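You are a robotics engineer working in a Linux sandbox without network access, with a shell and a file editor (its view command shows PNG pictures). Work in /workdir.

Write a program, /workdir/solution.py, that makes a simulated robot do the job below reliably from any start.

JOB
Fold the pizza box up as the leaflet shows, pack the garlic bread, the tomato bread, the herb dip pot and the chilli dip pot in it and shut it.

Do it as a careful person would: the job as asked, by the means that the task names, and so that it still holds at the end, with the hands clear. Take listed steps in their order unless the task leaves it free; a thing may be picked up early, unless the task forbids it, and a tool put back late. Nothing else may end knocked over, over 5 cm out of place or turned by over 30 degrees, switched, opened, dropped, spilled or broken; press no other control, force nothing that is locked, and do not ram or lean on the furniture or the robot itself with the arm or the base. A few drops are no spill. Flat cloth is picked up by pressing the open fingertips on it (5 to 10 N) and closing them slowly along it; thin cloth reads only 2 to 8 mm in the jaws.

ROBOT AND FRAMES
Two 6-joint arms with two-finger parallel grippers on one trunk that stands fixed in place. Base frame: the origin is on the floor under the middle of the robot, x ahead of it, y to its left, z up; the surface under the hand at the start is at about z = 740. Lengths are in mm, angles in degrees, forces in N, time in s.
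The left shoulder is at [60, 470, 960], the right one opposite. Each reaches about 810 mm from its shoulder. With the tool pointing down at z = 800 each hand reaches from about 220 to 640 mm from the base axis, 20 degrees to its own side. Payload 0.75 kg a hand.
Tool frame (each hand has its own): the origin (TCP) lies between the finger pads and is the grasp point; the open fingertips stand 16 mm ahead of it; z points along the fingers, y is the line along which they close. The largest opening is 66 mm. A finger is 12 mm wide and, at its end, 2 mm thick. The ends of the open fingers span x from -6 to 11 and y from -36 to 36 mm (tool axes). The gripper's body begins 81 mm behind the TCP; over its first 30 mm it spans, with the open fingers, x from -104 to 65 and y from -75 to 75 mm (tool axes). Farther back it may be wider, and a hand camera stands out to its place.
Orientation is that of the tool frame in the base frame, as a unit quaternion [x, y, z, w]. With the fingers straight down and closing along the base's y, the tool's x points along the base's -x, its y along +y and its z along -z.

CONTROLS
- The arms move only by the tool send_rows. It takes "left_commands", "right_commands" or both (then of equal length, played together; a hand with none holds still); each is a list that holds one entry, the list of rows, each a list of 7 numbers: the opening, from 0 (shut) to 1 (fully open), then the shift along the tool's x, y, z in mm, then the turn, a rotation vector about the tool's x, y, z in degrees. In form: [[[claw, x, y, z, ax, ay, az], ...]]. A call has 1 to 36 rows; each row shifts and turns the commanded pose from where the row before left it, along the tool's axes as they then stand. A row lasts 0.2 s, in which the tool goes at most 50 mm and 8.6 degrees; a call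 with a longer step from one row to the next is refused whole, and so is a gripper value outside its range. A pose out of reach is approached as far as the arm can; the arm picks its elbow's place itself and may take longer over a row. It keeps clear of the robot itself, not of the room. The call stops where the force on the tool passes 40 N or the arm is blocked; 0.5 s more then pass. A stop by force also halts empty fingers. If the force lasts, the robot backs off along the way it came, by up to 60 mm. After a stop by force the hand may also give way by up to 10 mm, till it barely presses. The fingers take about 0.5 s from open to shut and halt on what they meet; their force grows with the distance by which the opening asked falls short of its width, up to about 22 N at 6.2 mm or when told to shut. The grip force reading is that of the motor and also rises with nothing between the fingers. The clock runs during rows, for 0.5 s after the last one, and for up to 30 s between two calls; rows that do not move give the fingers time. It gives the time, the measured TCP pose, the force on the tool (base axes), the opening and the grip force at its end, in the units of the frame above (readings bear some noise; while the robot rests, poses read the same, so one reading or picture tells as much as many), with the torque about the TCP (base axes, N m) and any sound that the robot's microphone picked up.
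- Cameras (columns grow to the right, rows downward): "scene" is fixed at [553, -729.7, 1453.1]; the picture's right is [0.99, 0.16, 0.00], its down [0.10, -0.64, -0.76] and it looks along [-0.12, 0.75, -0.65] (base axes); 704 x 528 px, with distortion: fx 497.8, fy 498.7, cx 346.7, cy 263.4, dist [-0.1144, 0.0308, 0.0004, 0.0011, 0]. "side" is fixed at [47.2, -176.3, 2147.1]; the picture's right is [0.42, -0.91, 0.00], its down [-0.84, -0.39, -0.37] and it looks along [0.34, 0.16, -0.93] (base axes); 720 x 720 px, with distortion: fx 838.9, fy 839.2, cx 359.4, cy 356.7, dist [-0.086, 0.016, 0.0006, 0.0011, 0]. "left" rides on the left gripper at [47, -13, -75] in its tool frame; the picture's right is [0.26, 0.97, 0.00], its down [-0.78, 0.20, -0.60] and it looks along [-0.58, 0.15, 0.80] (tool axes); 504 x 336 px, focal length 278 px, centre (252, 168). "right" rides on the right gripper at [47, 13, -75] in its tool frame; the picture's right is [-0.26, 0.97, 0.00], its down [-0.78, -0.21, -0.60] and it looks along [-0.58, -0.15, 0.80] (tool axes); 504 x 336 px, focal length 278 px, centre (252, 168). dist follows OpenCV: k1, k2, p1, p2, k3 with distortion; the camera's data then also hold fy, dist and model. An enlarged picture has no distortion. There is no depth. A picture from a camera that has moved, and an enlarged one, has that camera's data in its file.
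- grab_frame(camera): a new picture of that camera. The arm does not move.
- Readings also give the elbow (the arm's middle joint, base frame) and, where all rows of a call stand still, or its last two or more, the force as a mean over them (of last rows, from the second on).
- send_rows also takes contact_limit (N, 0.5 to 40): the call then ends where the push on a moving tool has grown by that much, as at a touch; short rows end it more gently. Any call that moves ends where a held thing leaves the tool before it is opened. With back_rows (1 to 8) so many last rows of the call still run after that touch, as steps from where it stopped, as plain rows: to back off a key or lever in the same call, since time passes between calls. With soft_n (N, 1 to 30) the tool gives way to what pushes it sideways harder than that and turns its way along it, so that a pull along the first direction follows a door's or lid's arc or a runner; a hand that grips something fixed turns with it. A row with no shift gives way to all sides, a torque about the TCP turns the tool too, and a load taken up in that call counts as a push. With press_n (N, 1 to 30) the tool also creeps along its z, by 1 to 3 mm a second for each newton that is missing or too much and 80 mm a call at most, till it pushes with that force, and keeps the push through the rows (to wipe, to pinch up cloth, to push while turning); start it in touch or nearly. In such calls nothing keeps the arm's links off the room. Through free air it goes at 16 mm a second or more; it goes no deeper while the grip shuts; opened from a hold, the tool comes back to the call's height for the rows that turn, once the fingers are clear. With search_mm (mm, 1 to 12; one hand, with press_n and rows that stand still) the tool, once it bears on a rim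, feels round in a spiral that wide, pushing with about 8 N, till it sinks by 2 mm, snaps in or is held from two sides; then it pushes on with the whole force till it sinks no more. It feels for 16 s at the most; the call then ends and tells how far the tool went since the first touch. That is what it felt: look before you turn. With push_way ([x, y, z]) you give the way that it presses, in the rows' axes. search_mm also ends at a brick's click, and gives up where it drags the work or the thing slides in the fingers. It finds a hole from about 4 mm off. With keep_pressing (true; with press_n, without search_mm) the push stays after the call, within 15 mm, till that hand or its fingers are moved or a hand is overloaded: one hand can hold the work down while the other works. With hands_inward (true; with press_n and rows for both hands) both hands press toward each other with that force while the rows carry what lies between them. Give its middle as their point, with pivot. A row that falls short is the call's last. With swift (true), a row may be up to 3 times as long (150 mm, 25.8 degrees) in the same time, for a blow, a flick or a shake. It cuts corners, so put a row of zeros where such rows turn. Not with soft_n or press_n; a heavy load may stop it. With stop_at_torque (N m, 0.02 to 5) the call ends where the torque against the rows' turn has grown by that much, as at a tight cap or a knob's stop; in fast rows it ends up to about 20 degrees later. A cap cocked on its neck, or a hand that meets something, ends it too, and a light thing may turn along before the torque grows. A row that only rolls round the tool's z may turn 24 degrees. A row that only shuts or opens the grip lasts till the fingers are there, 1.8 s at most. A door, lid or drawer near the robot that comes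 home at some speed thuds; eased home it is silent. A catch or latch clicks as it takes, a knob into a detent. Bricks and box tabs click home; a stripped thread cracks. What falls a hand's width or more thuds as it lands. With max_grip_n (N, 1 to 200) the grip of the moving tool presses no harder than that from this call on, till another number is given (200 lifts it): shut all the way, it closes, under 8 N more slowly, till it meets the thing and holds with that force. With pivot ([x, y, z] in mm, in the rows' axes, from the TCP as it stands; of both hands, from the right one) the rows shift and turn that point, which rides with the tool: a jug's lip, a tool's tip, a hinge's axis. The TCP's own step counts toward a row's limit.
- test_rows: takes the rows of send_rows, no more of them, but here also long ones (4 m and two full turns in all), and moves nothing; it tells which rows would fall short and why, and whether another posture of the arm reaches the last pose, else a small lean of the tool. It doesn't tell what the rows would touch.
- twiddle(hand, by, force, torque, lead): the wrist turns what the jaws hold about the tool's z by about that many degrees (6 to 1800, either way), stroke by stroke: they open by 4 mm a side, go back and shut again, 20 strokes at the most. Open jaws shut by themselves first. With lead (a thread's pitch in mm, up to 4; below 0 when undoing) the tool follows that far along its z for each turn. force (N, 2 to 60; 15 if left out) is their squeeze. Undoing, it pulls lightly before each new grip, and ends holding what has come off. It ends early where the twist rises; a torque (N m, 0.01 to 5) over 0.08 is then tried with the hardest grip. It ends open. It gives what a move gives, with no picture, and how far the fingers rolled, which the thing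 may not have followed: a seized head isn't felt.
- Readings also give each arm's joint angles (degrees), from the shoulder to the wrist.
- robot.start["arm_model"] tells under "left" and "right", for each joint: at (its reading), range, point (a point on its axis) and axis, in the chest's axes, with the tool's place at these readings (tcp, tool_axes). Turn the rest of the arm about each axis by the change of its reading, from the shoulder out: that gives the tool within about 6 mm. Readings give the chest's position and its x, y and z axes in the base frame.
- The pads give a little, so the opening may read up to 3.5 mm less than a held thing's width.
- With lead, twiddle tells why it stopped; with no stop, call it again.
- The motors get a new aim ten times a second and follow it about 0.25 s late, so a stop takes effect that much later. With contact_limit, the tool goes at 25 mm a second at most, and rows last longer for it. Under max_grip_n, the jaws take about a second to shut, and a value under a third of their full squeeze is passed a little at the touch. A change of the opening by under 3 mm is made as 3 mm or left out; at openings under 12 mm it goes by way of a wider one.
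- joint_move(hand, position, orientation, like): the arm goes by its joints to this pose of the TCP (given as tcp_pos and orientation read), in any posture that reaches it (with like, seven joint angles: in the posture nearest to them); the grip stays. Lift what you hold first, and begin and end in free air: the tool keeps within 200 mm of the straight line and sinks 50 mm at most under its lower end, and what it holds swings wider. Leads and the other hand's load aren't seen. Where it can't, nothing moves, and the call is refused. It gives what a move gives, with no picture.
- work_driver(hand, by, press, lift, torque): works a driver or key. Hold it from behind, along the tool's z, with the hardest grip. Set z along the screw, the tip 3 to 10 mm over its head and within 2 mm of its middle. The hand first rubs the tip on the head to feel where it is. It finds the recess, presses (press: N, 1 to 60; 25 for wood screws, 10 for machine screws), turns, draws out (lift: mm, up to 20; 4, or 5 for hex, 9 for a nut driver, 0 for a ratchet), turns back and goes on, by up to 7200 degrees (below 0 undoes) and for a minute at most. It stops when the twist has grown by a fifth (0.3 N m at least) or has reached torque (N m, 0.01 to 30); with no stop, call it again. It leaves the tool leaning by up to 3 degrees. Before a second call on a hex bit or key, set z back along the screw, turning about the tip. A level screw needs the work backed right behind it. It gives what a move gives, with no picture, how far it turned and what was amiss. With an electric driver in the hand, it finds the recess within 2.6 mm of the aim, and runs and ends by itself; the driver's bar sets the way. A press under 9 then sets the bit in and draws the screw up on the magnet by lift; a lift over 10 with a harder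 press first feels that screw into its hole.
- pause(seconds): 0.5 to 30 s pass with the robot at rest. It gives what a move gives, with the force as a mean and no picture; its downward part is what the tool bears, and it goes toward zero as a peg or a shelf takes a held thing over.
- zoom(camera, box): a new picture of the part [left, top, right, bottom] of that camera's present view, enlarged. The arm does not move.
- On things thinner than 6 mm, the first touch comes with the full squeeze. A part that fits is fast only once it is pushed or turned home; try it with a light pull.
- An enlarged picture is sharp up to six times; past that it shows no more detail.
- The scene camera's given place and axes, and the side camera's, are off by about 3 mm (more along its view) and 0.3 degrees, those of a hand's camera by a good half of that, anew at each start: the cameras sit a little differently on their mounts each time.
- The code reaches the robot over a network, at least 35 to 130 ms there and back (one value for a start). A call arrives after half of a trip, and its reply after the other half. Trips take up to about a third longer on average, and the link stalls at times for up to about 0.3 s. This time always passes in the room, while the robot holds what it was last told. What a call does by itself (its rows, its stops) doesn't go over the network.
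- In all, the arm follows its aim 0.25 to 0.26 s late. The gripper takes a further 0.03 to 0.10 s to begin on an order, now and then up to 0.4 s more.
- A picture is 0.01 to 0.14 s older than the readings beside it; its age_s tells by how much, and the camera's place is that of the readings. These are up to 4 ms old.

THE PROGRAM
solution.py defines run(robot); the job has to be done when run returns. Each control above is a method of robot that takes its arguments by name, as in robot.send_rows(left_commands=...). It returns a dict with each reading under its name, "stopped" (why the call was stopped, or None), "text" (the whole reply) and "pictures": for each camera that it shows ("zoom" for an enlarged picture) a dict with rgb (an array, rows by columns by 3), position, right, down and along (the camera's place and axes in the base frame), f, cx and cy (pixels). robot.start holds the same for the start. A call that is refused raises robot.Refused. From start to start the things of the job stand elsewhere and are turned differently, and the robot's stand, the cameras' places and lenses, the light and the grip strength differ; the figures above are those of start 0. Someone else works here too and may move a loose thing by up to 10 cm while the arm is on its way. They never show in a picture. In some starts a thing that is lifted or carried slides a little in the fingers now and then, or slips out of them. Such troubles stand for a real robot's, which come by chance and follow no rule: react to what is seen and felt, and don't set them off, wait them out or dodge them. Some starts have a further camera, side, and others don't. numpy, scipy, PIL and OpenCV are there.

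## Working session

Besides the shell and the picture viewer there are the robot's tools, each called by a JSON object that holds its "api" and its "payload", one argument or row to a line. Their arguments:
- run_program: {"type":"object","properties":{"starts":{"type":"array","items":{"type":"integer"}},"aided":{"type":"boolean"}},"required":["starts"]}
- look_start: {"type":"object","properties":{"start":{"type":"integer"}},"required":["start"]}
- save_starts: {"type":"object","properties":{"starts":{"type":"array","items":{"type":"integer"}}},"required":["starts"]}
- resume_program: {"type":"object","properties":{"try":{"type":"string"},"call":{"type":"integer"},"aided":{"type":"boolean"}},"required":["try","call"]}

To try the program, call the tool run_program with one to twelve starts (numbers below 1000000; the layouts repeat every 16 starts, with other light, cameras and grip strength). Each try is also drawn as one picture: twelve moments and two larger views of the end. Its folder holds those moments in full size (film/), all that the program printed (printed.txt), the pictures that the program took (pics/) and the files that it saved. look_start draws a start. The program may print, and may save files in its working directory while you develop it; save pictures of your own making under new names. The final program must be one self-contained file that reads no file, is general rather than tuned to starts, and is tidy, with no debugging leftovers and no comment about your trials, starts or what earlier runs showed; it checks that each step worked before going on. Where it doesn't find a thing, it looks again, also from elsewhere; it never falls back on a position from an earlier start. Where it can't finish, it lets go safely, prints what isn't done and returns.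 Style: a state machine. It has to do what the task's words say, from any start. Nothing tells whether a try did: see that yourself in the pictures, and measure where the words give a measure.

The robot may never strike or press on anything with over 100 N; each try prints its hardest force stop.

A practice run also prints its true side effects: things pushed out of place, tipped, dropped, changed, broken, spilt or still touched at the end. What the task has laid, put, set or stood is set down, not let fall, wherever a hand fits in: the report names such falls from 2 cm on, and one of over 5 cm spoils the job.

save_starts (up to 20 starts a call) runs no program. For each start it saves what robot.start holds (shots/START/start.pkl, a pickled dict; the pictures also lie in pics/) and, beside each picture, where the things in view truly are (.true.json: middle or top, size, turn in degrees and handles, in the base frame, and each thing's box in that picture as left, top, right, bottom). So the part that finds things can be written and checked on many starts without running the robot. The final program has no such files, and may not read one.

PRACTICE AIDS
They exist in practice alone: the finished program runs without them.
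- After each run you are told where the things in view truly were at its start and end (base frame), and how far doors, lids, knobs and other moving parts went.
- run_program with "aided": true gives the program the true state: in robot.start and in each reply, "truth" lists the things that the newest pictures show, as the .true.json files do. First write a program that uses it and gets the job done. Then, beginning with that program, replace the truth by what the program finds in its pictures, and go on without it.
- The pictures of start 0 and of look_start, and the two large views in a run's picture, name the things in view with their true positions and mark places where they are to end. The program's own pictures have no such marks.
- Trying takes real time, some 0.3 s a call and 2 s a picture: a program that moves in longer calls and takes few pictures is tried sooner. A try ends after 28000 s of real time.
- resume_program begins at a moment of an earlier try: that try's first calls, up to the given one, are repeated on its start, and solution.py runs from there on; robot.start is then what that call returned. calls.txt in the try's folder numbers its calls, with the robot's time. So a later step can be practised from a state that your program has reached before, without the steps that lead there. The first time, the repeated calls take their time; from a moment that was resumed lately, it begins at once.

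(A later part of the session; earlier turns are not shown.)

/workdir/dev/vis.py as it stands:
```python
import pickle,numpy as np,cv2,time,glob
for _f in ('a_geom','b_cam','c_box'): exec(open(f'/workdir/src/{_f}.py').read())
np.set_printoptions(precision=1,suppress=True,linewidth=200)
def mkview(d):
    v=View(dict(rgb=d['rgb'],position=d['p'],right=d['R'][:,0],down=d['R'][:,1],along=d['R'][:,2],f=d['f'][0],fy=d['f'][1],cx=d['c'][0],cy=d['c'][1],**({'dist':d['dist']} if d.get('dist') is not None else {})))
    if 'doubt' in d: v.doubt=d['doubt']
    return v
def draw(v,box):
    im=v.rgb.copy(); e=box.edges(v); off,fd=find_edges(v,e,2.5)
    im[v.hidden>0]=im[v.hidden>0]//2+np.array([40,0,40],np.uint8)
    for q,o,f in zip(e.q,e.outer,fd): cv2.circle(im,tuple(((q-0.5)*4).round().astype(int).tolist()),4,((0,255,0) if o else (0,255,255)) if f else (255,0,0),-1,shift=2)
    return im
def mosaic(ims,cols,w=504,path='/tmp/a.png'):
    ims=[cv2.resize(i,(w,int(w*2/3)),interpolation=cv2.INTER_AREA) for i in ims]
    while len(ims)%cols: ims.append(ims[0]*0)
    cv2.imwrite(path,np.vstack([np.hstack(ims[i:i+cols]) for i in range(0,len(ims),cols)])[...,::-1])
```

```bash
cd /workdir; cat src/m_job.py; cat build.sh; ls dev
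```

```text
# ------------------------------------------------------------------- the job

# The hand's turn about the vertical, its pitch and roll, and the camera's distance from the blank.
CALIBRATION_VIEWS = [(-135, 30, 0, 330), (-95, 15, 25, 290), (-60, 25, -15, 340), (-10, 0, 0, 280),
                     (0, 25, 20, 330), (50, 15, -25, 280), (95, 25, 10, 340), (135, 35, -10, 300)]
WALLS = ("near wall", "far wall")
EARS = ("near front ear", "far front ear", "near back ear", "far back ear")
# The states in their order, each with what it achieves and how often it may be entered.
STATES = {"survey": ("finding the blank", 4), "find_things": ("finding the breads and pots", 3),
          "raise_walls": ("raising the side walls", 32), "fold_ears": ("folding the ears in", 10),
          "raise_front": ("raising the front wall", 16), "lock_front": ("locking the inner wall", 5),
          "raise_lid": ("raising back wall and lid", 12), "fold_wings": ("folding wings and flap", 36),
          "lift_lid_off": ("lifting the lid off the table", 6), "pack": ("packing", 14),
          "swing_lid": ("bringing the lid over", 6), "shut": ("shutting the lid", 12), "check": ("the last check", 4)}


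class Job(Folder):
    """The states. Each makes one move, sees how it went and returns the next state."""

    def __init__(self, robot):
        super().__init__(robot)
        self.views = []
        self.packed = {}
        self.carrying = None
        self.tries = Counter()

    def calibration_shots(self, arm):
        shots, obstacles = [], (None, self.other_balls(arm))
        for spin, pitch, roll, distance in CALIBRATION_VIEWS:
            R = turn(Z, (spin - 42) * arm.side) @ axes(X) @ turn(Y, pitch) @ turn(X, roll * arm.side)
            sight = R @ unit(vec(-0.45, 0.15 * arm.side, 0.8))
            p = self.box.P(0, 70 if arm is self.left else -170, 0) - distance * sight + R @ vec(-47, 0, 91)
            p = vec(min(p[0], 520), p[1], max(p[2], TABLE + 110))
            for _ in range(20):
                q = arm.solve(p, R)
                if q is not None and q[2] > 0.6 and self.clearance(arm, q, OPEN, obstacles) > 15:
                    self.swing(arm, At(p, R, OPEN))
                    shots.append(arm.shot())
                    break
                p = p + 20 * unit(vec(330, 200 * arm.side, TABLE + 220) - p)
        self.park(arm)
        return shots

    def survey(self):
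        """Finds the blank, and learns from pictures of it where the hands truly are."""
        for arm in self.rig.arms:
            arm.resync()
        self.rig.play({arm: arm.sweep(arm.aim, self.home_joints(arm), OPEN) for arm in self.rig.arms})
        views = [self.scene_view()]
        for arm in self.rig.arms:
            self.face(arm, vec(430, 60 + 60 * arm.side, TABLE), -arm.side * Y, 420)
            views.append(arm.view())
            views[-1].doubt = vec(20, 20, 10)
            self.park(arm)
        self.box = search_blank(views)
        seen = track(views[:1], self.box, 15, {})
        if seen.count > 100:
            self.box = seen.box
        DEBUG_SURVEY(self, seen)
        self.views = []
        for arm in self.rig.arms:
            shots = self.calibration_shots(arm)
            if arm.calibrate(shots, self.box) < 5:
                raise Trouble(f"the pictures of the {arm.name} hand do not agree on the blank")
            self.views += [arm.in_room(*shot) for shot in shots]
        x = fit_camera(views[0], self.box, self.box.origin, (10, 6, 4, 3), (6, 0.5))[0]
        self.scene = self.scene.moved(x, self.box.origin)
        self.views.append(views[0].moved(x, self.box.origin))
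        before = self.box
        self.inspect(self.left, 15)
        if np.abs(self.box.points() - before.points()).max() > 5:
            raise Trouble("the blank has been moved")
        return "find_things"

    def find_things(self):
        """Looks over both ends of the table for the breads, the pots and what stands in the way."""
        for arm, y in ((self.left, 420), (self.right, -270)):
            for x, spin in ((400, 70), (520, 0), (560, -50)):
                self.face(arm, vec(x, y, TABLE), turn(Z, spin * arm.side) @ X, 380)
                self.views.append(arm.view())
            self.park(arm)
        found = []
        for pair in (("garlic bread", "tomato bread"), ("herb dip pot", "chilli dip pot")):
            for name in pair:
                found.append(max((search_thing(self.views, self.box, name, vec(500, y), 330, found) for y in (330, -160)),
                                 key=lambda thing: thing.score))
            found[-2:] = [thing._replace(name=name) for name, thing in
                          zip(pair, sorted(found[-2:], key=lambda thing: redness(self.views, thing)))]
        self.room.things = {thing.name: thing for thing in found if thing.score > 0.5}
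        for view in self.views:
            self.room.carve(view, self.box)
        self.room.build()
        DEBUG_ROOM(self, found)
        if len(self.room.things) < len(THINGS):
            raise Trouble("not all breads and pots are to be seen")
        self.views = []
        return "raise_walls"

    def raise_walls(self):
        """Leaflet, step 2. The walls give way as the ears are folded, and are then set upright again."""
        eared = self.box[EARS[-1]] > 45
        name = next((name for name in WALLS if self.box[name] < 86 - 2 * self.tries[name, eared]), None)
        if name is None:
            return "raise_front" if eared else "fold_ears"
        if self.box[name] < 15:
            self.pry(self.left, name)
        elif self.box[name] < 42:
            self.bend(self.left, name, 15 if self.box[name] < 30 else 30, 2, 55)
        elif eared:
            self.tries[name, eared] += 1
            self.bend(self.left, name, 12, 4, 88)
        else:
            self.press_over(self.left, name, 152 + 6 * self.tries[name, eared], "floor from behind")
            self.unsure.update({ear: (-14, 8) for ear in EARS if PANELS[ear][0] == name})
            self.tries[name, eared] += 1
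        self.inspect(self.left, 25)
        return "raise_walls"

    def fold_ears(self):
        """Leaflet, step 3."""
        name = next((name for name in EARS if self.box[name] < 62), None)
        if name is None:
            return "raise_walls"
        try:
            self.arrange([self.ear_move(self.left, name)[0]], 72, "lid's end")
            arm, hold = self.left, "lid's end"
        except NoRoom:
            arm, hold = self.right, "front"
        self.turn_ear(arm, name, hold)
        self.inspect(arm, 10, (0, -20, 10))
        return "fold_ears"

    def raise_front(self):
        """Leaflet, step 4."""
        if self.box["front wall"] > 32:
            return "lock_front"
        if self.box["front wall"] + self.box["wall top"] + self.box["inner wall"] < 11:
            self.pry(self.left, "inner wall")
            self.unsure.update({"inner wall": (13, 10), "wall top": (5, 2)})
        else:
            self.lift_front()
        self.inspect(self.left)
        return "raise_front"

    def lock_front(self):
        """Leaflet, step 5."""
        if min(self.box["near wall"], self.box["far wall"]) < 76:
            return "raise_walls"
        self.roll_front()
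        clicked = self.press_tabs_home()
        self.inspect(self.left)
        self.locked = clicked or self.box["front wall"] + self.box["wall top"] + self.box["inner wall"] > 255
        if not self.locked:
            raise Trouble("the tabs have not clicked home")
        self.press_down(vec(0, 93, 51), X, 30, 16, 2)
        self.box = self.box.folded({"front wall": 89, "wall top": 88, "inner wall": 93})
        return "raise_lid"

    def raise_lid(self):
        """Leaflet, step 6."""
        if self.box["flap"] < 15:
            self.pry(self.right, "flap", "floor from the front")
            self.inspect(self.right)
            return "raise_lid"
        self.lift_lid()
        self.inspect(self.right, 15)
        return "fold_wings"

    def fold_wings(self):
        """Leaflet, step 7."""
        name = next((name for name, least in LID_EDGES.items() if self.box[name] < least), None)
        if name is None:
            return "lift_lid_off"
        if self.box[name] < 15:
            self.pry(self.right, name, "lid")
        elif name == "flap":
            self.bend(self.right, name, 36, 8, 73, "lid", 22)
        elif self.box[name] < 45:
            self.bend(self.right, name, 30, 0, 58, "lid", 22)
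        else:
            self.press_over(self.right, name, 160 if self.box[name] < 75 else 168, "lid")
        self.inspect(self.right)
        return "fold_wings"

    def lift_lid_off(self):
        """Leaves the lid standing off the table, ready to be shut."""
        self.release()
        self.park(self.left)
        self.inspect(self.right, 15)
        if self.box["back wall"] + self.box["lid"] > 10:
            return "pack"
        self.prop_lid()
        return "lift_lid_off"

    def packing_move(self, arm, name):
        """Taking a thing from where it was last seen and setting it in its place."""
        thing, slot = self.room.things[name], vec(*THINGS[name][1], CARD + 0.5)

        def way(posture, box):
            yaw, lean, s = posture
            now = self.room.things[name]
            along = turn(Z, yaw + (now.yaw if now.is_bread else 0)) @ X
            pick, put = (At(p + 5 * Z + corner_lift(R) + 8 * R[:, 2] * [1, 1, 0], R, gap) for p, R, gap in (
                (now.p + self.floor_under(now, box) * Z, axes(along, lean * along), OPEN),
                (box.P(*slot), box.B @ axes(s * Y, lean * s * Y), 60)))
            watch = pick._replace(p=pick.p + 40 * Z - 40 * pick.R[:, 2] - 35 * along)
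            return [put, put._replace(p=put.p + 70 * Z), pick, watch]

        return Move(arm, [(0.5 * abs(lean), (yaw, lean, s)) for yaw in ((0, 180) if thing.is_bread else range(0, 360, 30))
                          for lean in (0, 10, -10, 18, -18, 26, -26, 34, -34, 42, -42) for s in (1, -1)], way, 4, name)

    @staticmethod
    def floor_under(thing, box):
        return CARD if np.abs((thing.p - box.origin) @ box.B).max() < 90 else 0

    def find_thing(self, arm, name, reach, least=0.45):
        """Looks for a thing near where it was. Returns how far from there it is seen: infinite if it is not."""
        others = [thing for thing in {**self.room.things, **self.packed}.values() if thing.name != name]
        before = self.room.things[name]
        seen = search_thing([arm.view()], self.box, name, before.p, reach, others)
        DEBUG_THING(self, seen)
        if seen.score < least:
            return np.inf
        self.room.things[name] = seen._replace(yaw=before.yaw + (seen.yaw - before.yaw + 90) % 180 - 90)
        return np.linalg.norm(seen.p - before.p)

    def close_in(self, arm, name, way):
        """Brings the fingers right over a thing, looking till two looks agree. Tells whether they did."""
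        self.swing(arm, way()[3])
        if self.find_thing(arm, name, 30) > 20:
            return False
        for _ in range(3):
            pick = way()[2]
            arm.move(pick._replace(p=pick.p + 27 * Z))
            arm.settle()
            shift = self.find_thing(arm, name, 24, 0.25)
            if not 4 < shift < 15:
                return shift <= 4
        return False

    def pack(self):
        """Sets the next thing in the box."""
        name = next((name for name in THINGS if name not in self.packed), None)
        if name is None:
            return "swing_lid"
        thing = self.room.things[name]
        arm = self.left if thing.is_bread else self.right
        self.release()
        self.park(self.other(arm))
        self.face(arm, thing.p, unit((thing.p - arm.shoulder) * [1, 1, 0]), 300)
        if self.find_thing(arm, name, 130) == np.inf:
            raise Trouble(f"the {name} is not where it was")
        move = self.packing_move(arm, name)
        self.arrange([move], 95)
        self.park(self.other(arm))
        posture = self.posture_for(move)
        if not self.close_in(arm, name, lambda: move.way(posture, self.box)):
            return "pack"
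        put, over_put, pick, _ = move.way(posture, self.box)
        arm.move(pick._replace(p=pick.p + 20 * Z), pick, step=6)
        arm.grip(0, 3, max_grip_n=4 if thing.is_bread else 12)
        width = arm.width()
        DEBUG_W(arm, True)
        if not 34 < width < 58:
            raise Trouble(f"the fingers have missed the {name}")
        self.carrying = arm, self.room.things.pop(name), pick
        arm.move(At(pick.p + 30 * Z), step=10, max_grip_n=5.5 if thing.is_bread else 14)
        self.swing(arm, over_put._replace(gap=0), 75)
        arm.move(At(put.p + 15 * Z), step=12)
        arm.settle()
        arm.move(At(put.p), step=4)
        self.carrying = None
        self.room.things[name] = Thing(name, *self.box.P(*THINGS[name][1], 0)[:2], self.box.yaw + 90, 1)
        DEBUG_W(arm, True)
        arm.grip(width + 10, 3)
        arm.move(At(over_put.p), max_grip_n=200)
        self.face(arm, self.box.P(*THINGS[name][1], 20), -arm.side * self.box.V, 260)
        self.look(arm, 10)
        if self.find_thing(arm, name, 30) < 20:
            self.packed[name] = self.room.things.pop(name)
        return "pack"

    def put_back(self):
        """Sets a thing that is still in the fingers down where it was taken from."""
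        (arm, thing, pick), self.carrying = self.carrying, None
        if arm.width() < 30:
            self.room.things[thing.name] = thing._replace(x=arm.pose()[0][0], y=arm.pose()[0][1])
            return
        with suppress(Trouble):
            self.swing(arm, pick._replace(p=pick.p + 30 * Z, gap=0), 75)
            arm.move(At(pick.p), step=5)
        self.room.things[thing.name] = thing

    def swing_lid(self):
        """Leaflet, step 8, till the lid stands ajar."""
        if self.box["back wall"] + self.box["lid"] >= 135:
            self.back_up_lid()
        elif min(self.box["near wing"], self.box["far wing"]) < 82:
            return "fold_wings"
        else:
            self.bring_lid_over()
        return "shut"

    def is_shut(self):
        return self.box["back wall"] + self.box["lid"] > 171 and min(self.box[name] for name in LID_EDGES) > 60

    def shut(self):
        """The rest of step 8."""
        if self.is_parked(self.right):
            return "check" if self.is_shut() else "swing_lid"
        self.press_lid_shut()
        self.park(self.right)
        self.inspect(self.left, 20)
        return "shut"

    def check(self):
        """Sees from the other side that the lid stays shut with the hands clear."""
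        self.park(self.left)
        self.rig.wait(5)
        self.unsure.update({"lid": (self.box["lid"], 12), **{name: (self.box[name], 15) for name in LID_EDGES}})
        self.inspect(self.right, 15, (0, 0, 40))
        self.park(self.right)
        return "done" if self.is_shut() else "swing_lid"

    def recover(self):
        """Lets go, draws the hands clear and sees how the box now stands."""
        if self.carrying:
            self.put_back()
        self.back_off()
        if self.room.edge is not None:
            self.find_box_again()

    def give_up(self, state):
        for step in (self.back_off, lambda: self.park(self.left), lambda: self.park(self.right)):
            with suppress(Trouble, self.rig.robot.Refused):
                step()
        names = list(STATES)
        print("Not done:", ", ".join(STATES[name][0] for name in names[names.index(state):]))


def run(robot):
    job, state, entered = Job(robot), "survey", Counter()
    state = DEBUG_START(job)
    while state != "done":
        entered[state] += 1
        if entered[state] > STATES[state][1]:
            return job.give_up(state)
        DEBUG_STATE(job, state)
        try:
            state = getattr(job, state)()
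        except (Trouble, robot.Refused) as trouble:
            print(f"While {STATES[state][0]}: {trouble}")
            DEBUG_TROUBLE(job)
            try:
                job.recover()
            except (Trouble, robot.Refused) as trouble:
                print(f"While drawing back: {trouble}")
    print("The box is folded, packed and shut.")
#!/bin/bash
# build.sh dev "DEV.update(...)" : dev build;  build.sh : final build
cd /workdir
if [ -n "$1" ]; then (cat src/*.py dev/dev.py; echo "$2") > solution.py; else cat src/*.py | grep -v 'DEBUG' > solution.py; fi
python3 -m py_compile solution.py
__pycache__
base.py
dev.py
dry.py
fitk.py
flat.py
grid.py
kin.py
last.sh
lay.py
lib.py
log.sh
looks.py
mos.py
off.py
ortho.py
sub.py
vis.py
why.py
why2.py
z.sh
```

```bash
cd /workdir; cat src/c_box.py src/d_room.py
```

```text
# ------------------------------------------------------------------- the box

def both_halves(half):
    return half + [(-u, v) for u, v in reversed(half)]


def pair(name, parent, out, outline):
    """A panel on the far side of the box and its twin on the near side."""
    return {f"{side} {name}": (parent.format(side), vec(s * out[0], out[1], 0), [(s * u, v) for u, v in outline])
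            for side, s in SIDES.items()}


SIDES = {"near": -1, "far": 1}
CARD = 3.0
# Each panel's parent, its way out from the crease, and its outline, which begins on that crease.
# Base and back wall both have their angle taken from the table, as the base can tip about their crease.
# In the flat blank, u runs across it to the far side and v along it from the lid to the front wall.
PANELS = {
    "base": ("", Y, both_halves([(91.5, -96.5), (91.5, 96.6)])),
    **pair("wall", "base", X, [(91.5, -92.9), (139.5, -92.9), (139.5, 93.4), (91.5, 93.4)]),
    **pair("front ear", "{} wall", Y, [(95, 93.4), (95, 154.5), (127.5, 154.5), (137.5, 134), (137.5, 93.4)]),
    **pair("back ear", "{} wall", -Y, [(95, -92.9), (95, -147), (127, -147), (137.3, -128), (137.5, -92.9)]),
    "front wall": ("base", Y, both_halves([(92.7, 96.6), (92.7, 144.6)])),
    "wall top": ("front wall", Y, both_halves([(88.5, 144.6), (88.5, 151.5)])),
    "inner wall": ("wall top", Y, both_halves([(88.3, 151.5), (85.3, 198.7), (69, 198.7), (65, 201.7),
                                               (35.5, 201.7), (32, 198.7)])),
    "back wall": ("", -Y, both_halves([(91.4, -96.5), (91.4, -144.5)])),
    "lid": ("back wall", -Y, both_halves([(87.2, -144.5), (87.2, -327.5)])),
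    **pair("wing", "lid", X, [(87.2, -150), (94, -151), (100, -154.5), (110, -164.5), (118.7, -177),
                              (127, -193.5), (127, -303.5), (87.2, -320)]),
    "flap": ("lid", -Y, both_halves([(82, -327.5), (70, -365.8)])),
}
NAMES = list(PANELS)
OUTLINES = [np.array([(u, v, CARD / 2) for u, v in outline]) for _, _, outline in PANELS.values()]
LEAST_ANGLE = vec(*(-33 if name == "lid" or "ear" in name else 0 for name in NAMES))
MAP_CORNER = vec(-150, -380)


def study_panels():
    """Points along all outlines (panel, place, way along, way out), a map of the flat blank,
    and for each panel the creases that move it."""
    edges, flat = [], np.full((1200, 600), 255, np.uint8)
    moved_by = np.zeros((len(NAMES), len(NAMES)))
    for k, (outline, (parent, _, _)) in enumerate(zip(OUTLINES, PANELS.values())):
        cv2.fillPoly(flat, [np.round((outline[:, :2] - MAP_CORNER) * 2).astype(np.int32)], k)
        sense = np.sign(np.cross(outline, np.roll(outline, -1, 0))[:, 2].sum())
        for a, b in zip(outline, np.roll(outline, -1, 0)):
            length = np.linalg.norm(b - a)
            for t in (np.arange(length // 6) + 0.5) / max(length // 6, 1):
                edges.append((k, a + t * (b - a), unit(b - a), sense * cross(unit(b - a), Z)))
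        if parent:
            moved_by[k] = moved_by[NAMES.index(parent)]
        moved_by[k, k] = 1
    return (*map(np.array, zip(*edges)), flat, moved_by)


EDGE_PANEL, EDGE_PLACE, EDGE_ALONG, EDGE_OUT, FLAT_MAP, MOVED_BY = study_panels()
Edges = namedtuple("Edges", "index P q n outer")


class Box:
    """The box on the table: x and y of its base, its turn, and the angle of each crease."""

    def __init__(self, state):
        self.state = np.array(state, float)
        self.origin, self.yaw = vec(*self.state[:2], TABLE), self.state[2]
        self.B = rz(math.radians(self.yaw))
        self.U, self.V = self.B[:, 0], self.B[:, 1]
        self._frames = None

    @staticmethod
    def flat(x, y, yaw):
        return Box(np.r_[x, y, yaw, np.zeros(len(NAMES))])

    def __getitem__(self, name):
        return self.state[3 + NAMES.index(name)]

    def folded(self, angles):
        state = self.state.copy()
        for name, angle in angles.items():
            state[3 + NAMES.index(name)] = angle
        return Box(state)

    def at(self, x, y, yaw):
        return Box(np.r_[x, y, yaw, self.state[3:]])

    def place(self, stations):
        """Takes stations from the box's frame (u, v, height) into the room."""
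        return [s._replace(p=None if s.p is None else self.origin + self.B @ s.p,
                           R=None if s.R is None else self.B @ s.R,
                           push=None if s.push is None else self.B @ s.push) for s in stations]

    def P(self, u, v, z):
        return self.origin + self.B @ vec(u, v, z)

    def frames(self):
        """Each panel's turn and shift from the flat blank into the room."""
        if self._frames is None:
            frames = {"": (self.B, self.origin)}
            for (name, (parent, out, _)), outline, angle in zip(PANELS.items(), OUTLINES, self.state[3:]):
                R, t = frames[parent]
                folded = R @ turn(cross(out, Z), angle)
                frames[name] = folded, t + (R - folded) @ outline[0]
            self._frames = [np.array([frames[name][i] for name in NAMES]) for i in (0, 1)]
        return self._frames

    def polygons(self):
        return [outline @ R.T + t for outline, R, t in zip(OUTLINES, *self.frames())]

    def points(self):
        Rs, ts = self.frames()
        return np.einsum("nij,nj->ni", Rs[EDGE_PANEL], EDGE_PLACE) + ts[EDGE_PANEL]

    def surface(self):
        """The points of the outlines, and some across the lid."""
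        P = self.points()
        lid = P[EDGE_PANEL == NAMES.index("lid")][::4]
        return np.concatenate([P[::2]] + [lid.mean(0) + k * (lid - lid.mean(0)) for k in (0.25, 0.62)])

    def first_hit(self, eye, P):
        """Which panel each ray from the eye through P meets first (-1: none), and how far beyond P."""
        Rs, ts = self.frames()
        start, way = np.einsum("kij,ki->kj", Rs, eye - ts), (P - eye) @ Rs
        t = (CARD / 2 - start[:, 2:]) / (way[..., 2] + 1e-9)
        cell = np.clip((start[:, None, :2] + t[..., None] * way[..., :2] - MAP_CORNER) * 2 + 0.5, 0, [599, 1199])
        cell = cell.astype(int)
        t[(FLAT_MAP[cell[..., 1], cell[..., 0]] != np.arange(len(NAMES))[:, None]) | (t <= 0)] = np.inf
        nearest = t.min(0)
        return np.where(nearest < np.inf, t.argmin(0), -1), (nearest - 1) * np.linalg.norm(P - eye, axis=1)

    def edges(self, view):
        """The edge points that a view should show: outer ones with no card behind them, and inner ones."""
        (Rs, ts), P = self.frames(), self.points()
        q = view.project(P)
        index = np.flatnonzero(np.all((q > 3) & (q < view.size - 3), 1) & (view.depth(P) > 30))
        P, R = P[index], Rs[EDGE_PANEL[index]]
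        along, out = (np.einsum("nij,nj->ni", R, way[index]) for way in (EDGE_ALONG, EDGE_OUT))
        across = np.cross(P - view.p, along)
        sideways = np.linalg.norm(across, axis=1)
        across *= (np.sign((across * out).sum(1)) / (sideways + 1e-9))[:, None]
        behind, beyond = self.first_hit(view.p, P + across * (2 + view.depth(P) / view.f[0] * 1.5)[:, None])
        normal = Rs[behind][:, :, 2]
        slanted = np.abs((normal * R[:, :, 2]).sum(1)) < 0.8
        apart = np.abs(((P - ts[behind]) * normal).sum(1) - CARD / 2) > 4
        seen = (self.first_hit(view.p, P + 0.5 * out)[1] > -4) & (sideways > 0.25 * view.depth(P))
        seen &= (behind < 0) | (apart & (beyond > 0)) | (slanted & (beyond > -6))
        outer = behind < 0
        P = P + across * (outer * CARD / 2 * np.abs((across * R[:, :, 2]).sum(1)))[:, None]
        return Edges(index[seen], P[seen], *view.normals(P[seen], along[seen], across[seen]), outer[seen])

    def gradients(self, index, P, g):
        """How g . P changes with each number of the state, for points of the outlines."""
        Rs, ts = self.frames()
        creases = np.array([R @ outline[0] + t for outline, R, t in zip(OUTLINES, Rs, ts)])
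        ways = np.array([R @ cross(PANELS[name][1], Z) for name, R in zip(NAMES, Rs)])
        swing = (np.cross(P, g) @ ways.T - g @ np.cross(ways, creases).T) * MOVED_BY[EDGE_PANEL[index]]
        return np.c_[g[:, :2], np.radians(np.cross(P - self.origin, g)[:, 2]), np.radians(swing)]


# ------------------------------------------------- finding the box in pictures

Sighting = namedtuple("Sighting", "box spread share count")


def find_edges(view, edges, reach):
    """How far from where it is expected each edge lies in the picture, and which are found."""
    offset, found = steepest(*falls(view.warm, view.hidden, edges.q, edges.n, reach), 22)
    found &= np.nan_to_num(sample(view.card, edges.q + (offset[:, None] + 2.5) * edges.n), nan=1) < 0.5
    s, fall = falls(view.light, view.hidden, edges.q, edges.n, min(reach, 4))
    inner_offset, inner_found = steepest(s, np.abs(fall), 0.08)
    return np.where(edges.outer, offset, inner_offset), np.where(edges.outer, found, inner_found & (reach < 7))


def cover_score(views, box):
    """How much card, and how little table, the box would cover."""
    polygons = box.polygons()
    return sum(4 * view.evidence[view.mask(polygons, 0.5) > 0].sum() for view in views)


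def edge_score(views, box):
    """How well the pictures show the edges that the box would have."""
    score = 0
    for view in views:
        edges = box.edges(view)
        fall = np.abs(falls(view.light, view.hidden, edges.q, edges.n, 1.5)[1]).max(1)
        width = np.minimum(view.f[0] / view.depth(edges.P), 1.5) * (sample(view.hidden, edges.q, 0, 1) == 0)
        score += 25 * ((np.clip((fall - 0.04) / 0.1, 0, 1) - 0.4) * width).sum()
    return score


def climb(score, x, steps, first, last):
    """Pattern search for the highest score, with steps that shrink from `first` to `last` times."""
    best, size = score(x), first
    while size >= last:
        tried = [x + sign * size * step for step in steps for sign in (1, -1)]
        scores = [score(y) for y in tried]
        if max(scores) > best + 1e-6:
            best, x = max(scores), tried[np.argmax(scores)]
        else:
            size /= 2
    return x


def slide_to_fit(views, box, leeway):
    """Shifts and turns the box, by about `leeway` mm, to where it covers the most card."""
    def score(x):
        away = (x - box.state[:3]) * [1, 1, 3] / leeway
        return cover_score(views, box.at(*x)) - 40 * away @ away

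    turns = [np.r_[box.U[:2] * v * 0.006, 0.35] for v in (0, -120, -250)]
    return box.at(*climb(score, box.state[:3], [X, Y, *turns], max(leeway / 2, 3), 1.5))


def swing_to_fit(views, box, name, expected, spread):
    """Sets one crease to the angle that suits the pictures best."""
    tried = np.arange(LEAST_ANGLE[NAMES.index(name)], expected + 2.5 * spread + 1, 3.0)
    boxes = [box.folded({name: angle}) for angle in tried]
    scores = [cover_score(views, b) + edge_score(views, b) for b in boxes]
    return boxes[np.argmax(scores - 25 * np.minimum(((tried - expected) / spread)**2, 6))]


def fit_edges(views, box, prior, spread):
    """Fits the whole state, and a small shift of each camera, to the edges in the pictures."""
    size = len(prior)
    x = np.r_[box.state, np.zeros(3 * len(views))]
    mean = np.r_[prior, x[size:]]
    firmness = 1 / np.concatenate([spread] + [view.doubt for view in views])**2
    for reach in (7, 5, 4, 3, 2.5):
        box, rows, misses, trust, expected, good = Box(x[:size]), [], [], [], 0, 0
        for k, view in enumerate(views):
            mine = slice(size + 3 * k, size + 3 * k + 3)
            view = view.placed(view.p + x[mine], view.R)
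            edges = box.edges(view)
            offset, found = find_edges(view, edges, reach)
            g = np.column_stack([((view.project(edges.P + e) - edges.q) * edges.n).sum(1) for e in (X, Y, Z)])
            J = np.zeros((len(g), len(x)))
            J[:, :size], J[:, mine] = box.gradients(edges.index, edges.P, g), -g
            pixels = np.linalg.norm(g, axis=1)
            rows.append(J[found])
            misses.append(offset[found])
            trust.append(1 / (0.6 + (np.where(edges.outer, 1.0, 3.0) * pixels)**2)[found])
            clear = edges.outer & (sum(sample(view.hidden, edges.q + s * edges.n, 0, 1) for s in (-3, 3)) == 0)
            expected += clear.sum()
            good += (clear & found & (np.abs(offset) < 1.5 + 0.5 * pixels)).sum()
        J, miss, trust, step = np.concatenate(rows), np.concatenate(misses), np.concatenate(trust), 0 * x
        for _ in range(5):
            w = trust / (1 + (2.5 * (miss - J @ step) / reach)**2)**2
            information = J.T @ (J * w[:, None]) + np.diag(firmness)
            step = np.linalg.solve(information, J.T @ (w * miss) + firmness * (mean - x))
        x = x + step
    x[3:size] = np.maximum(x[3:size], LEAST_ANGLE)
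    return Sighting(Box(x[:size]), np.sqrt(np.diag(np.linalg.inv(information)))[:size], good / max(expected, 1), good)


def track(views, box, leeway, changed):
    """Finds the box near where it was. `changed` gives creases with their likely angle and its spread."""
    spread = np.r_[leeway, leeway, leeway / 3, np.where(box.state[3:] == 0, 0.01, 3.0)]
    for name, (_, doubt) in changed.items():
        spread[3 + NAMES.index(name)] = doubt
    guess = box = box.folded({name: angle for name, (angle, _) in changed.items()})
    if leeway > 3:
        box = slide_to_fit(views, box, leeway)
    for _ in range(min(len(changed), 2)):
        box = box.at(*fit_edges(views, box, np.r_[guess.state[:3], box.state[3:]], spread).box.state[:3])
        for name, (angle, doubt) in changed.items():
            box = swing_to_fit(views, box, name, angle, doubt)
    if changed:
        box = slide_to_fit(views, box, 3)
    seen = fit_edges(views, box, np.r_[guess.state[:3], box.state[3:]], spread)
    return seen._replace(box=Box(np.where(spread < 0.1, guess.state, seen.box.state)))


def search_near(views, box):
    """Tries the box as it is folded at all places and turns not too far from where it was."""
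    tried = [box.state[:3] + (x, y, yaw) for x in range(-120, 121, 20) for y in range(-120, 121, 20)
             for yaw in range(-30, 31, 10)]
    return box.at(*max(tried, key=lambda x: cover_score(views, box.at(*x))))


def search_blank(views):
    """Tries the flat blank's shape all over the table."""
    corner, shape, mm = vec(-100, -750), (280, 400), 4.0
    evidence = sum(view.from_above(view.card - view.table, corner, shape, mm, TABLE) for view in views)
    best = (-np.inf, None)
    for yaw in range(-180, 180, 3):
        inner = np.zeros((201, 201), np.uint8)
        for polygon in Box.flat(0, 0, yaw).polygons():
            cv2.fillPoly(inner, [np.round(polygon[:, 1::-1] / mm + 100).astype(np.int32)], 1)
        rim = cv2.dilate(inner, np.ones((13, 13))) - inner
        border = inner - cv2.erode(inner, np.ones((13, 13)))
        kernel = inner / inner.sum() + border / border.sum() - 1.5 * rim / rim.sum()
        score = cv2.filter2D(evidence, -1, kernel.astype(np.float32), borderType=cv2.BORDER_CONSTANT)
        at = np.unravel_index(np.argmax(score), shape)
        if score[at] > best[0]:
            best = (score[at], Box.flat(*(corner + mm * np.array(at)), yaw))
    return best[1]


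# ------------------------------------------------------ the things to be packed

# Length, width and height, and the place in the box.
THINGS = {"garlic bread": (vec(89, 48, 20), (35, 28)), "tomato bread": (vec(89, 48, 20), (-35, 28)),
          "herb dip pot": (vec(53, 53, 22), (35, -49)), "chilli dip pot": (vec(53, 53, 22), (-35, -49))}


class Thing(namedtuple("Thing", "name x y yaw score")):
    """A bread or a pot where it was seen. A bread's length lies along `yaw`."""

    @property
    def is_bread(self):
        return "bread" in self.name

    @property
    def p(self):
        return vec(self.x, self.y, TABLE)

    def ring(self, z, scale=1.0):
        a = np.linspace(0, 2 * math.pi, 28, endpoint=False)
        round_ = np.column_stack([np.cos(a), np.sin(a), 0 * a])
        shape = np.sign(round_) * np.abs(round_)**(0.75 if self.is_bread else 1) * THINGS[self.name][0] / 2
        return self.p + z * Z + scale * shape @ rz(math.radians(self.yaw)).T


def strange(view, box):
    """Up to 1 where a picture shows something that is neither table nor card, -1 on those, 0 on the robot."""
    chroma = np.log((view.smooth[..., ::2] + 8) / (view.smooth[..., 1:2] + 8))
    coloured = np.maximum(view.card, (chroma < -0.12).all(-1))
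    pale = np.clip((view.smooth.min(-1) - 130) / 60, 0, 1)
    result = np.maximum(coloured, 0.7 * pale) * (1 - view.table) - view.table
    on_box = cv2.dilate(view.mask(box.polygons()), np.ones((5, 5))) > 0
    if (on_box & (view.card > 0.5)).sum() > 200:
        plain = on_box & (view.card > 0.5)
        off = chroma - np.median(chroma[plain], 0)
        deeper, other = off @ [0.8, -0.6], off @ [0.6, 0.8]
        lit = view.light > np.median(view.light[plain]) - 0.25
        odd = np.maximum(np.maximum(np.abs(other) / 0.09, -deeper / 0.18), deeper / np.where(lit, 0.16, 0.4))
        result = np.where(on_box, np.clip(3 * (odd - 1), -1, 1) * (1 - view.table) * (1 - view.hidden), result)
    return result.astype(np.float32)


def search_thing(views, box, name, around, reach, taken):
    """The best match for a thing's shape within `reach` of a place, other than the things `taken`."""
    mm, n = 3.0, int(reach / 3) + 24
    corner, shape = around[:2] - n * mm, (2 * n + 1, 2 * n + 1)
    maps = [strange(view, box) for view in views]
    tops = np.array([view.from_above(m, corner, shape, mm, TABLE + 20) for view, m in zip(views, maps)])
    evidence = (tops.sum(0) / np.maximum(np.abs(tops).sum(0), 0.7)).astype(np.float32)
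    places = corner + mm * np.indices(shape).transpose(1, 2, 0)
    allowed = np.linalg.norm(places - around[:2], axis=-1) <= reach
    for other in taken:
        allowed &= np.linalg.norm(places - other.p[:2], axis=-1) > 42
    best = Thing(name, *around[:2], 0, -1)
    for yaw in range(0, 180, 10) if best.is_bread else [0]:
        inner = np.zeros((47, 47), np.uint8)
        cv2.fillPoly(inner, [np.round(Thing(name, 0, 0, yaw, 0).ring(0)[:, 1::-1] / mm + 23).astype(np.int32)], 1)
        rim = cv2.dilate(inner, cv2.getStructuringElement(cv2.MORPH_ELLIPSE, (11, 11))) - inner
        kernel = (inner / inner.sum() - rim / rim.sum()).astype(np.float32) / 2
        score = np.where(allowed, cv2.filter2D(evidence, -1, kernel, borderType=cv2.BORDER_CONSTANT), -1)
        at = np.unravel_index(np.argmax(score), shape)
        if score[at] > best.score:
            best = Thing(name, *places[at], yaw, score[at])

    def covered(x):
        thing, total = best._replace(x=x[0], y=x[1], yaw=x[2]), 0
        body = np.r_[thing.ring(THINGS[name][0][2], 0.97), thing.ring(2, 0.97 if thing.is_bread else 0.82)]
        for view, m in zip(views, maps):
            if view.depth(body).min() > 20:
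                mask = np.zeros(m.shape, np.uint8)
                cv2.fillConvexPoly(mask, cv2.convexHull(((view.project(body) - 0.5) * 16).astype(np.int32)), 1, shift=4)
                total += m[mask > 0].sum()
        return total - 0.5 * ((x - best[1:4])**2).sum()

    return Thing(name, *climb(covered, vec(*best[1:4]), [X, Y, 2 * Z][:2 + best.is_bread], 4, 0.5), best.score)


def redness(views, thing):
    """How much more red than green the top of a thing looks."""
    values = []
    for view in views:
        q = view.project(np.concatenate([thing.ring(20, scale) for scale in (0.3, 0.55, 0.8)]))
        red, green = (sample(view.smooth[..., c], q) + 8 for c in (0, 1))
        values += np.log(red / green)[(sample(view.hidden, q, 0, 1) == 0) & (sample(view.table, q) < 0.5)].tolist()
    return np.mean(values) if values else 0.0


# ------------------------------------------------------------------ the room

class Room:
    """What stands in the hands' way. A place is free once the table has been seen through it."""

    CORNER, SHAPE, CELL = vec(100, -700, TABLE), (80, 140, 42), 10.0

    def __init__(self):
        self.x, self.y, self.z = self.CORNER[:, None, None, None] + self.CELL * np.indices(self.SHAPE)
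        self.free = np.zeros(self.SHAPE, bool)
        self.blue = np.zeros(self.SHAPE[:2], bool)
        self.things = {}
        self.edge = None
        self.set_solid((self.x > 590 + 0.35 * (self.z - TABLE)) | (self.y < -340))

    def set_solid(self, solid):
        """Only at the back of the table does anything stand as high as the hands travel."""
        solid = solid & ((self.z < TABLE + 160) | (self.x > 570))
        robot = (self.x < 185) & (self.z < 905)
        outside, inside = (distance_transform_edt(part) * self.CELL for part in (~(solid | robot), solid | robot))
        self.distance = np.where(outside > 0, outside - self.CELL / 2, self.CELL / 2 - inside)

    def carve(self, view, box):
        through = cv2.erode(np.maximum(view.table, view.card * view.mask(box.polygons())), np.ones((3, 3)))
        self.blue |= view.from_above(view.table, self.CORNER, self.SHAPE[:2], self.CELL, TABLE) > 0.9
        for k, z in enumerate(self.z[0, 0]):
            if z < view.p[2] - 30:
                self.free[..., k] |= view.from_above(through, self.CORNER, self.SHAPE[:2], self.CELL, z) > 0.9

    def build(self):
        """What is not free and stands on the table is solid. It may lean away from the robot."""
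        rows = self.blue.sum(0) > 8
        self.edge = np.percentile(self.x[self.blue.argmax(0), 0, 0][rows], 25) - self.CELL / 2
        floor = ~self.free[..., 0] & (self.x[..., 0] > self.edge + 25)
        for thing in self.things.values():
            floor &= np.hypot(self.x[..., 0] - thing.x, self.y[..., 0] - thing.y) > THINGS[thing.name][0][0] / 2 + 28
        solid = np.zeros(self.SHAPE, bool)
        solid[..., 0] = cv2.morphologyEx(floor.astype(np.uint8), cv2.MORPH_OPEN, np.ones((3, 3)))
        for k in range(1, self.SHAPE[2]):
            solid[..., k] = ~self.free[..., k] & (solid[..., k - 1] | np.roll(solid[..., k - 1], k % 2, 0))
        self.set_solid(solid)

    def clearance(self, P, radii=0.0, but=None):
        """The least distance of some balls from what stands in the room, but for one of the things."""
        least = (map_coordinates(self.distance, ((P - self.CORNER) / self.CELL).T, order=1, mode="nearest") - radii).min()
        for thing in self.things.values():
            if thing.name != but and np.abs(P - thing.p).max(1).min() < 130:
                least = min(least, (cdist(P, thing.ring(12, 0.8)).min(1) - radii).min() - 8)
        return least
```

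```bash
cd /workdir; cat dev/dev.py; cat dev/log.sh dev/dry.py dev/why.py dev/looks.py; nproc; free -g
```

```text
# development helpers, appended after the src modules
import pickle, os, time, glob, sys, types, traceback
np.set_printoptions(precision=1, suppress=True, linewidth=200)
DEV = dict(stop=None, resume=None, max_trouble=3, until=None)
class _Halt(BaseException): pass
import builtins
_log = open('log.txt', 'w')
def print(*a, **k):
    s = ' '.join(map(str, a)); _log.write(s + '\n'); _log.flush()
    if s.startswith(('While', 'Not done', 'The box', 'HALT')): builtins.print(s[:200])
def DEBUG(*a):
    if a: print(*a)
_call = Rig.call
_seen = Counter()
def _logged(self, control, **kw):
    self.n = n = getattr(self, 'n', 0) + 1
    try: r = _call(self, control, **kw)
    except Stopped as e:
        print('  STOP', n, control, str(e)[:250].replace('(the readings are from after the stop); the commanded pose is now the measured one', '')); raise
    except self.robot.Refused as e:
        self.n -= 1; print('  REFUSED', n, control, str(e)[:150]); raise
    if r.get('pictures') and 'truth' in r: self.tr = {t['name']: t for t in r['truth']}
    if r.get('stopped'): print('  STOP', self.n, r['stopped'][:150])
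    for l in r['text'].split('\n'):
        if l.strip() and not l.startswith(('left_', 'right_', 'time_s', 'chest', 'stops so far', 'left joints', 'right joints')) and control not in ('grab_frame', 'zoom'):
            key = ''.join(c for c in l if not c.isdigit())[:25]
            _seen[key] += 1
            if _seen[key] < 6 or 'heard' in l: print('  >>', self.n, l[:220])
    return r
Rig.call = _logged
SHORT = {'base': 'tip', 'near wall': 'nW', 'far wall': 'fW', 'near front ear': 'nFE', 'far front ear': 'fFE', 'near back ear': 'nBE', 'far back ear': 'fBE', 'front wall': 'FW', 'wall top': 'WT', 'inner wall': 'IW', 'back wall': 'BW', 'lid': 'lid', 'near wing': 'nWg', 'far wing': 'fWg', 'flap': 'flap'}
def _true(rig):
    T = getattr(rig, 'tr', {}); out = {}
    for name in NAMES:
        k = 'pizza box ' + name.replace('near wall', 'right side').replace('far wall', 'left side').replace('near', 'right').replace('far', 'left').replace('wing', 'lid wing').replace('flap', 'lid flap')
        if k in T and 'now' in T[k]: out[name] = T[k]['now']
    b = T.get('pizza box')
    if b: out['base'] = b['tilt']; out['pose'] = vec(*b['centre'][:2], b['yaw'] % 360 - 180)
    return out
def _plain(v): return dict(rgb=v.rgb, p=v.p, R=v.R, f=v.f, c=v.c, dist=v.dist, doubt=v.doubt)
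_view = Arm.view
def _keep(self):
    self.last = _view(self); return self.last
Arm.view = _keep
def DEBUG_LOOK(job, arm, seen, leeway, views=None):
    T = _true(job.rig); b = seen.box; n = job.rig.n
    pickle.dump(dict(views=[_plain(v) for v in views or [arm.last]], before=job.box.state, leeway=leeway, unsure=job.unsure, after=b.state, true=T), open(f'look_{n:04d}.pkl', 'wb'))
    show = [k for k in NAMES if k in job.unsure or (k in T and abs(T[k] - b[k]) > (12 if 'ear' in k else 5) and not (job.locked and k in ('wall top', 'inner wall')))]
    print(f"  look {n} {arm.name[0] if arm else '*'} {seen.share:.2f}/{seen.count}", b.state[:3], 'err', (b.state[:3] - T['pose']) if 'pose' in T else '',
          ' '.join(f"{SHORT[k]} {b[k]:.0f}" + (f"/{T[k]:.0f}" if k in T else '') for k in show))
_w = []
def DEBUG_W(arm, end=False):
    _w.append(round(arm.width(), 1))
    if end: print('   w', *_w); _w.clear()
def DEBUG_MISS(job, arm): print('   miss', (arm.pose()[0] - arm.aimed()[0]) @ job.box.B, 'F', arm.read('contact_force') @ job.box.B)
def snap(job, P, half=170, cam='side'):
    rig = job.rig; v = View(DEV['pics0'][cam]); q = v.project(np.array(P, float)); w, h = v.size
    r = half * v.f[0] / np.linalg.norm(P - v.p)
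    return rig.call('zoom', camera=cam, box=[int(max(0, q[0] - r * w / h)), int(max(0, q[1] - r)), int(min(w, q[0] + r * w / h)), int(min(h, q[1] + r))])
def DEBUG_SNAP(job, tag):
    if not hasattr(job.rig, 'tr'): return
    T = {}
    for cam in ('side', 'scene'): snap(job, job.box.P(0, -50, 80), 190, cam); T.update(_true(job.rig))
    print('  snap', job.rig.n, tag, T.get('pose'), ' '.join(f"{SHORT[k]} {T[k]:.0f}" for k in NAMES if k in T and 'ear' not in k))
def tell(job, tag, arm=None, at=(0, 60, 30), half=150, cams=('side',)):
    T = {}
    for cam in cams: snap(job, job.box.P(*at), half, cam); T.update(_true(job.rig))
    s = f"{job.rig.n} {tag} {T.get('pose')} " + ' '.join(f"{SHORT[k]} {T[k]:.0f}" for k in NAMES if k in T and abs(T[k]) > 0.6)
    if arm: s += f" | p{(arm.pose()[0] - job.box.origin) @ job.box.B} d{(arm.pose()[0] - arm.aimed()[0]) @ job.box.B} w{arm.width()} F{(arm.read('contact_force') @ job.box.B).round()}"
    print(s)
def DEBUG_TELL(job, *a, **k):
    if hasattr(job.rig, 'tr'): tell(job, *a, **k)
def DEBUG_SURVEY(job, seen): print('survey', job.box.state[:3], seen.share, seen.count, _true(job.rig).get('pose'))
def DEBUG_ROOM(job, found):
    print('edge', job.room.edge, *[f"{t.name[:4]} {t.x:.0f},{t.y:.0f},{t.yaw:.0f} s{t.score:.2f};" for t in found])
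    pickle.dump(([_plain(v) for v in job.views], job.box.state), open('survey.pkl', 'wb'))
    h = (job.room.distance < 0).sum(2); cv2.imwrite('room.png', cv2.resize(cv2.applyColorMap((h * 6).astype(np.uint8), cv2.COLORMAP_JET)[::-1, ::-1], None, fx=4, fy=4, interpolation=0))
def DEBUG_THING(job, t):
    T = getattr(job.rig, 'tr', {}).get(t.name)
    pickle.dump(dict(views=[_plain(a.last) for a in job.rig.arms], box=job.box.state, seen=tuple(t), true=T), open(f'thing_{job.rig.n:04d}.pkl', 'wb'))
    print(f"  thing {job.rig.n} {t.name[:4]} {t.x:.0f},{t.y:.0f},{t.yaw:.0f} s{t.score:.2f}", T and (T['centre'], T['yaw'], T['tilt']))
def _reg():
    m = types.ModuleType('devmod'); sys.modules['devmod'] = m
    for k, v in list(globals().items()):
        if isinstance(v, type) and v.__module__ in (__name__, 'devmod', 'builtins') and k in ('Job', 'Folder', 'Worker', 'Rig', 'Arm', 'View', 'Box', 'Room', 'Thing'): v.__module__ = 'devmod'; setattr(m, k, v)
def DEBUG_START(job):
    DEV['t0'] = time.time(); DEV['troubles'] = 0
    if DEV['resume']:
        _reg(); robot = DEV['robot']
        if isinstance(DEV['resume'], list):
            def far(c):
                r = pickle.load(open(glob.glob(f'/workdir/runs/{c[0]}*/state_{c[1]}.pkl')[0], 'rb'))[0].rig.reading
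                return abs(r['time_s'] - robot.start['time_s']) + sum(np.abs(np.subtract(r[k], robot.start[k])).sum() for k in ('left_tcp_pos', 'right_tcp_pos'))
            DEV['resume'] = min(DEV['resume'], key=far)
        run, n = DEV['resume']; print('resume', run, n)
        old, state, DEV['pics0'] = pickle.load(open(glob.glob(f'/workdir/runs/{run}*/state_{n}.pkl')[0], 'rb'))
        job.__dict__.update(old.__dict__); job.rig.robot, job.rig.reading = robot, robot.start
        r = Room(); job.room.x, job.room.y, job.room.z = r.x, r.y, r.z
        if 'exp' in DEV: DEV['exp'](job); raise _Halt
        return state
    DEV['pics0'] = {k: v for k, v in job.rig.robot.start['pictures'].items() if k in ('side', 'scene')}
    return 'survey'
def DEBUG_STATE(job, state):
    rig = job.rig; n = getattr(rig, 'n', 0)
    if n and state != 'find_things':
        _reg(); robot, rig.robot = rig.robot, None
        keep = [a.__dict__.pop('last', None) for a in rig.arms]; big = {k: job.room.__dict__.pop(k) for k in 'xyz'}
        job.room.distance = job.room.distance.astype(np.float32); sc = job.scene; job.scene = sc.placed(sc.p, sc.R)
        for k in ('rgb', 'smooth', 'light', 'warm', 'hidden', 'card', 'table', 'evidence'): job.scene.__dict__.pop(k, None)
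        pickle.dump((job, state, DEV['pics0']), open(f'state_{n}.pkl', 'wb')); rig.robot = robot; job.room.__dict__.update(big)
        for a, k in zip(rig.arms, keep): a.last = k
    print(f"== {state} @{n} t={rig.reading['time_s']:.0f} real={time.time() - DEV['t0']:.0f}", flush=True)
    if state == DEV['until']:
        if 'then' in DEV: DEV['then'](job)
        raise _Halt
def DEBUG_TROUBLE(job):
    print('   at', ' < '.join(f.name for f in traceback.extract_tb(sys.exc_info()[2])[:0:-1]))
    try: DEBUG_SNAP(job, 'trouble')
    except Exception as e: print(e)
    DEV['troubles'] += 1
    if DEV['troubles'] > DEV['max_trouble']: raise _Halt
_run = run
def run(robot):
    DEV['robot'] = robot
    if DEV['resume']: Job.__init__ = lambda self, robot: None
    try: _run(robot)
    except _Halt: print('HALT')
    except Exception: print(traceback.format_exc()); raise
#!/bin/bash
# log.sh [run] : the log without plain looks
R=$(ls -d /workdir/runs/$1* | tail -1)
grep -v "^  look.*] *$" $R/log.txt | sed -e 's/ real=[0-9]*//' -e 's/\[ */[/g' -e 's/  */ /g' | cut -c1-${2:-170}
"""dry run of the planning from a saved state: dry.py run call [until]"""
import sys, os, glob, time
os.makedirs('/tmp/dry', exist_ok=True); os.chdir('/tmp/dry')
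__name__ = 'devmod'
for f in sorted(glob.glob('/workdir/src/*.py')) + ['/workdir/dev/dev.py']: exec(compile(open(f).read(), f, 'exec'))
def print(*a, **k): builtins.print(*a)
DEV.update(resume=(sys.argv[1], int(sys.argv[2])), until=(sys.argv[3:] or [None])[0], max_trouble=0)
class Robot:
    class Refused(Exception): pass
    start = dict(time_s=0)
def call(self, control, **kw):
    self.n += 1
    if control == 'send_rows':
        for k, v in kw.items():
            if k.endswith('commands'):
                rows = np.array(v[0]); assert len(rows) <= 36 and np.linalg.norm(rows[:, 1:4], axis=1).max() <= 50 and np.linalg.norm(rows[:, 4:], axis=1).max() <= 8.6
        self.reading['time_s'] += 0.2 * len(rows) + 0.5
    return dict(stopped=None, text='')
Rig.call = call
Arm.joints = lambda self: self.aim
def width(self):
    st = [f.name for f in traceback.extract_stack()]
    return self.gap if self.gap > 0 else 45 if 'pack' in st and 'slide_box' not in st else 60 if 'pry' in st else 8
Arm.width = width
Arm.read = lambda self, what: np.zeros(3)
def look(self, arm, leeway=4):
    self.rig.n += 1; self.box = self.box.folded({k: v[0] for k, v in self.unsure.items()}); self.unsure = {}
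Worker.look = look
Job.find_thing = lambda self, *a: 0
_tabs = Folder.press_tabs_home
Folder.press_tabs_home = lambda self: _tabs(self) or True
DEBUG_TELL = DEBUG_SNAP = DEBUG_MISS = DEBUG_W = lambda *a: None
def DEBUG_STATE(job, state):
    print(f"== {state} @{job.rig.n} t={job.rig.reading['time_s']:.0f} cpu={time.time() - DEV['t0']:.0f}", job.box.state[:3])
    if state == DEV['until']: raise _Halt
if os.environ.get('EXTRA'): exec(open(os.environ['EXTRA']).read())
run(Robot())
# EXTRA for dry.py: prints what limits each chosen posture
_pf = Worker.posture_for
def limits(self, move, posture, box, with_other=True):
    arm = move.arm; q = None; worst = {}
    surface, others = box.surface(), self.other_balls(arm)
    for st in move.way(posture, box):
        q = arm.solve(st.p, st.R, q, rounds=2)
        if q is None: return 'unreachable'
        b = arm.balls(q, OPEN if st.gap is None else st.gap)
        d = dict(low=np.degrees((q - LOW).min()), high=np.degrees((HIGH - q).min()), q5=np.degrees(q[4] - 0.09), elbow=np.degrees(0.8 * (q[2] - 0.4)),
                 room=self.room.clearance(b, RADII, move.but) + 3, table=(b[:, 2] - RADII - TABLE)[FINGERS:].min() + 3,
                 box=(cdist(b[move.shun:], surface).min(1) - RADII[move.shun:]).min() + 3)
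        if others is not None: d['other'] = (cdist(b, others) - RADII - RADII[:, None]).min() + 3
        for k, v in d.items(): worst[k] = min(worst.get(k, 99), v)
    return ' '.join(f'{k} {v:.0f}' for k, v in worst.items() if v < 15)
def posture_for(self, move):
    try: p = _pf(self, move)
    except Trouble:
        c = self.choose(move, self.box, None)
        print('   NO ROOM; without other:', c is not NO_CHOICE and limits(self, move, c.posture, self.box)); raise
    s = limits(self, move, p, self.box)
    if s: print('     limits', traceback.extract_stack()[-3].name, traceback.extract_stack()[-4].name, s)
    return p
Worker.posture_for = posture_for
import sys; exec(open('/workdir/dev/vis.py').read())
ims=[]
for a in sys.argv[1:]:
    run,n=a.split(':'); d=pickle.load(open(glob.glob(f'/workdir/runs/{run}*/look_{int(n):04d}.pkl')[0],'rb'))
    for v in d['views']:
        im=draw(mkview(v),Box(d['after'])); cv2.putText(im,a,(4,16),0,0.5,(255,255,0),1); ims.append(im)
mosaic(ims,min(3,len(ims)) if len(ims)!=4 else 2)
2
               total        used        free      shared  buff/cache   available
Mem:               3           0           3           0           0           3
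Swap:              0           0           0
```

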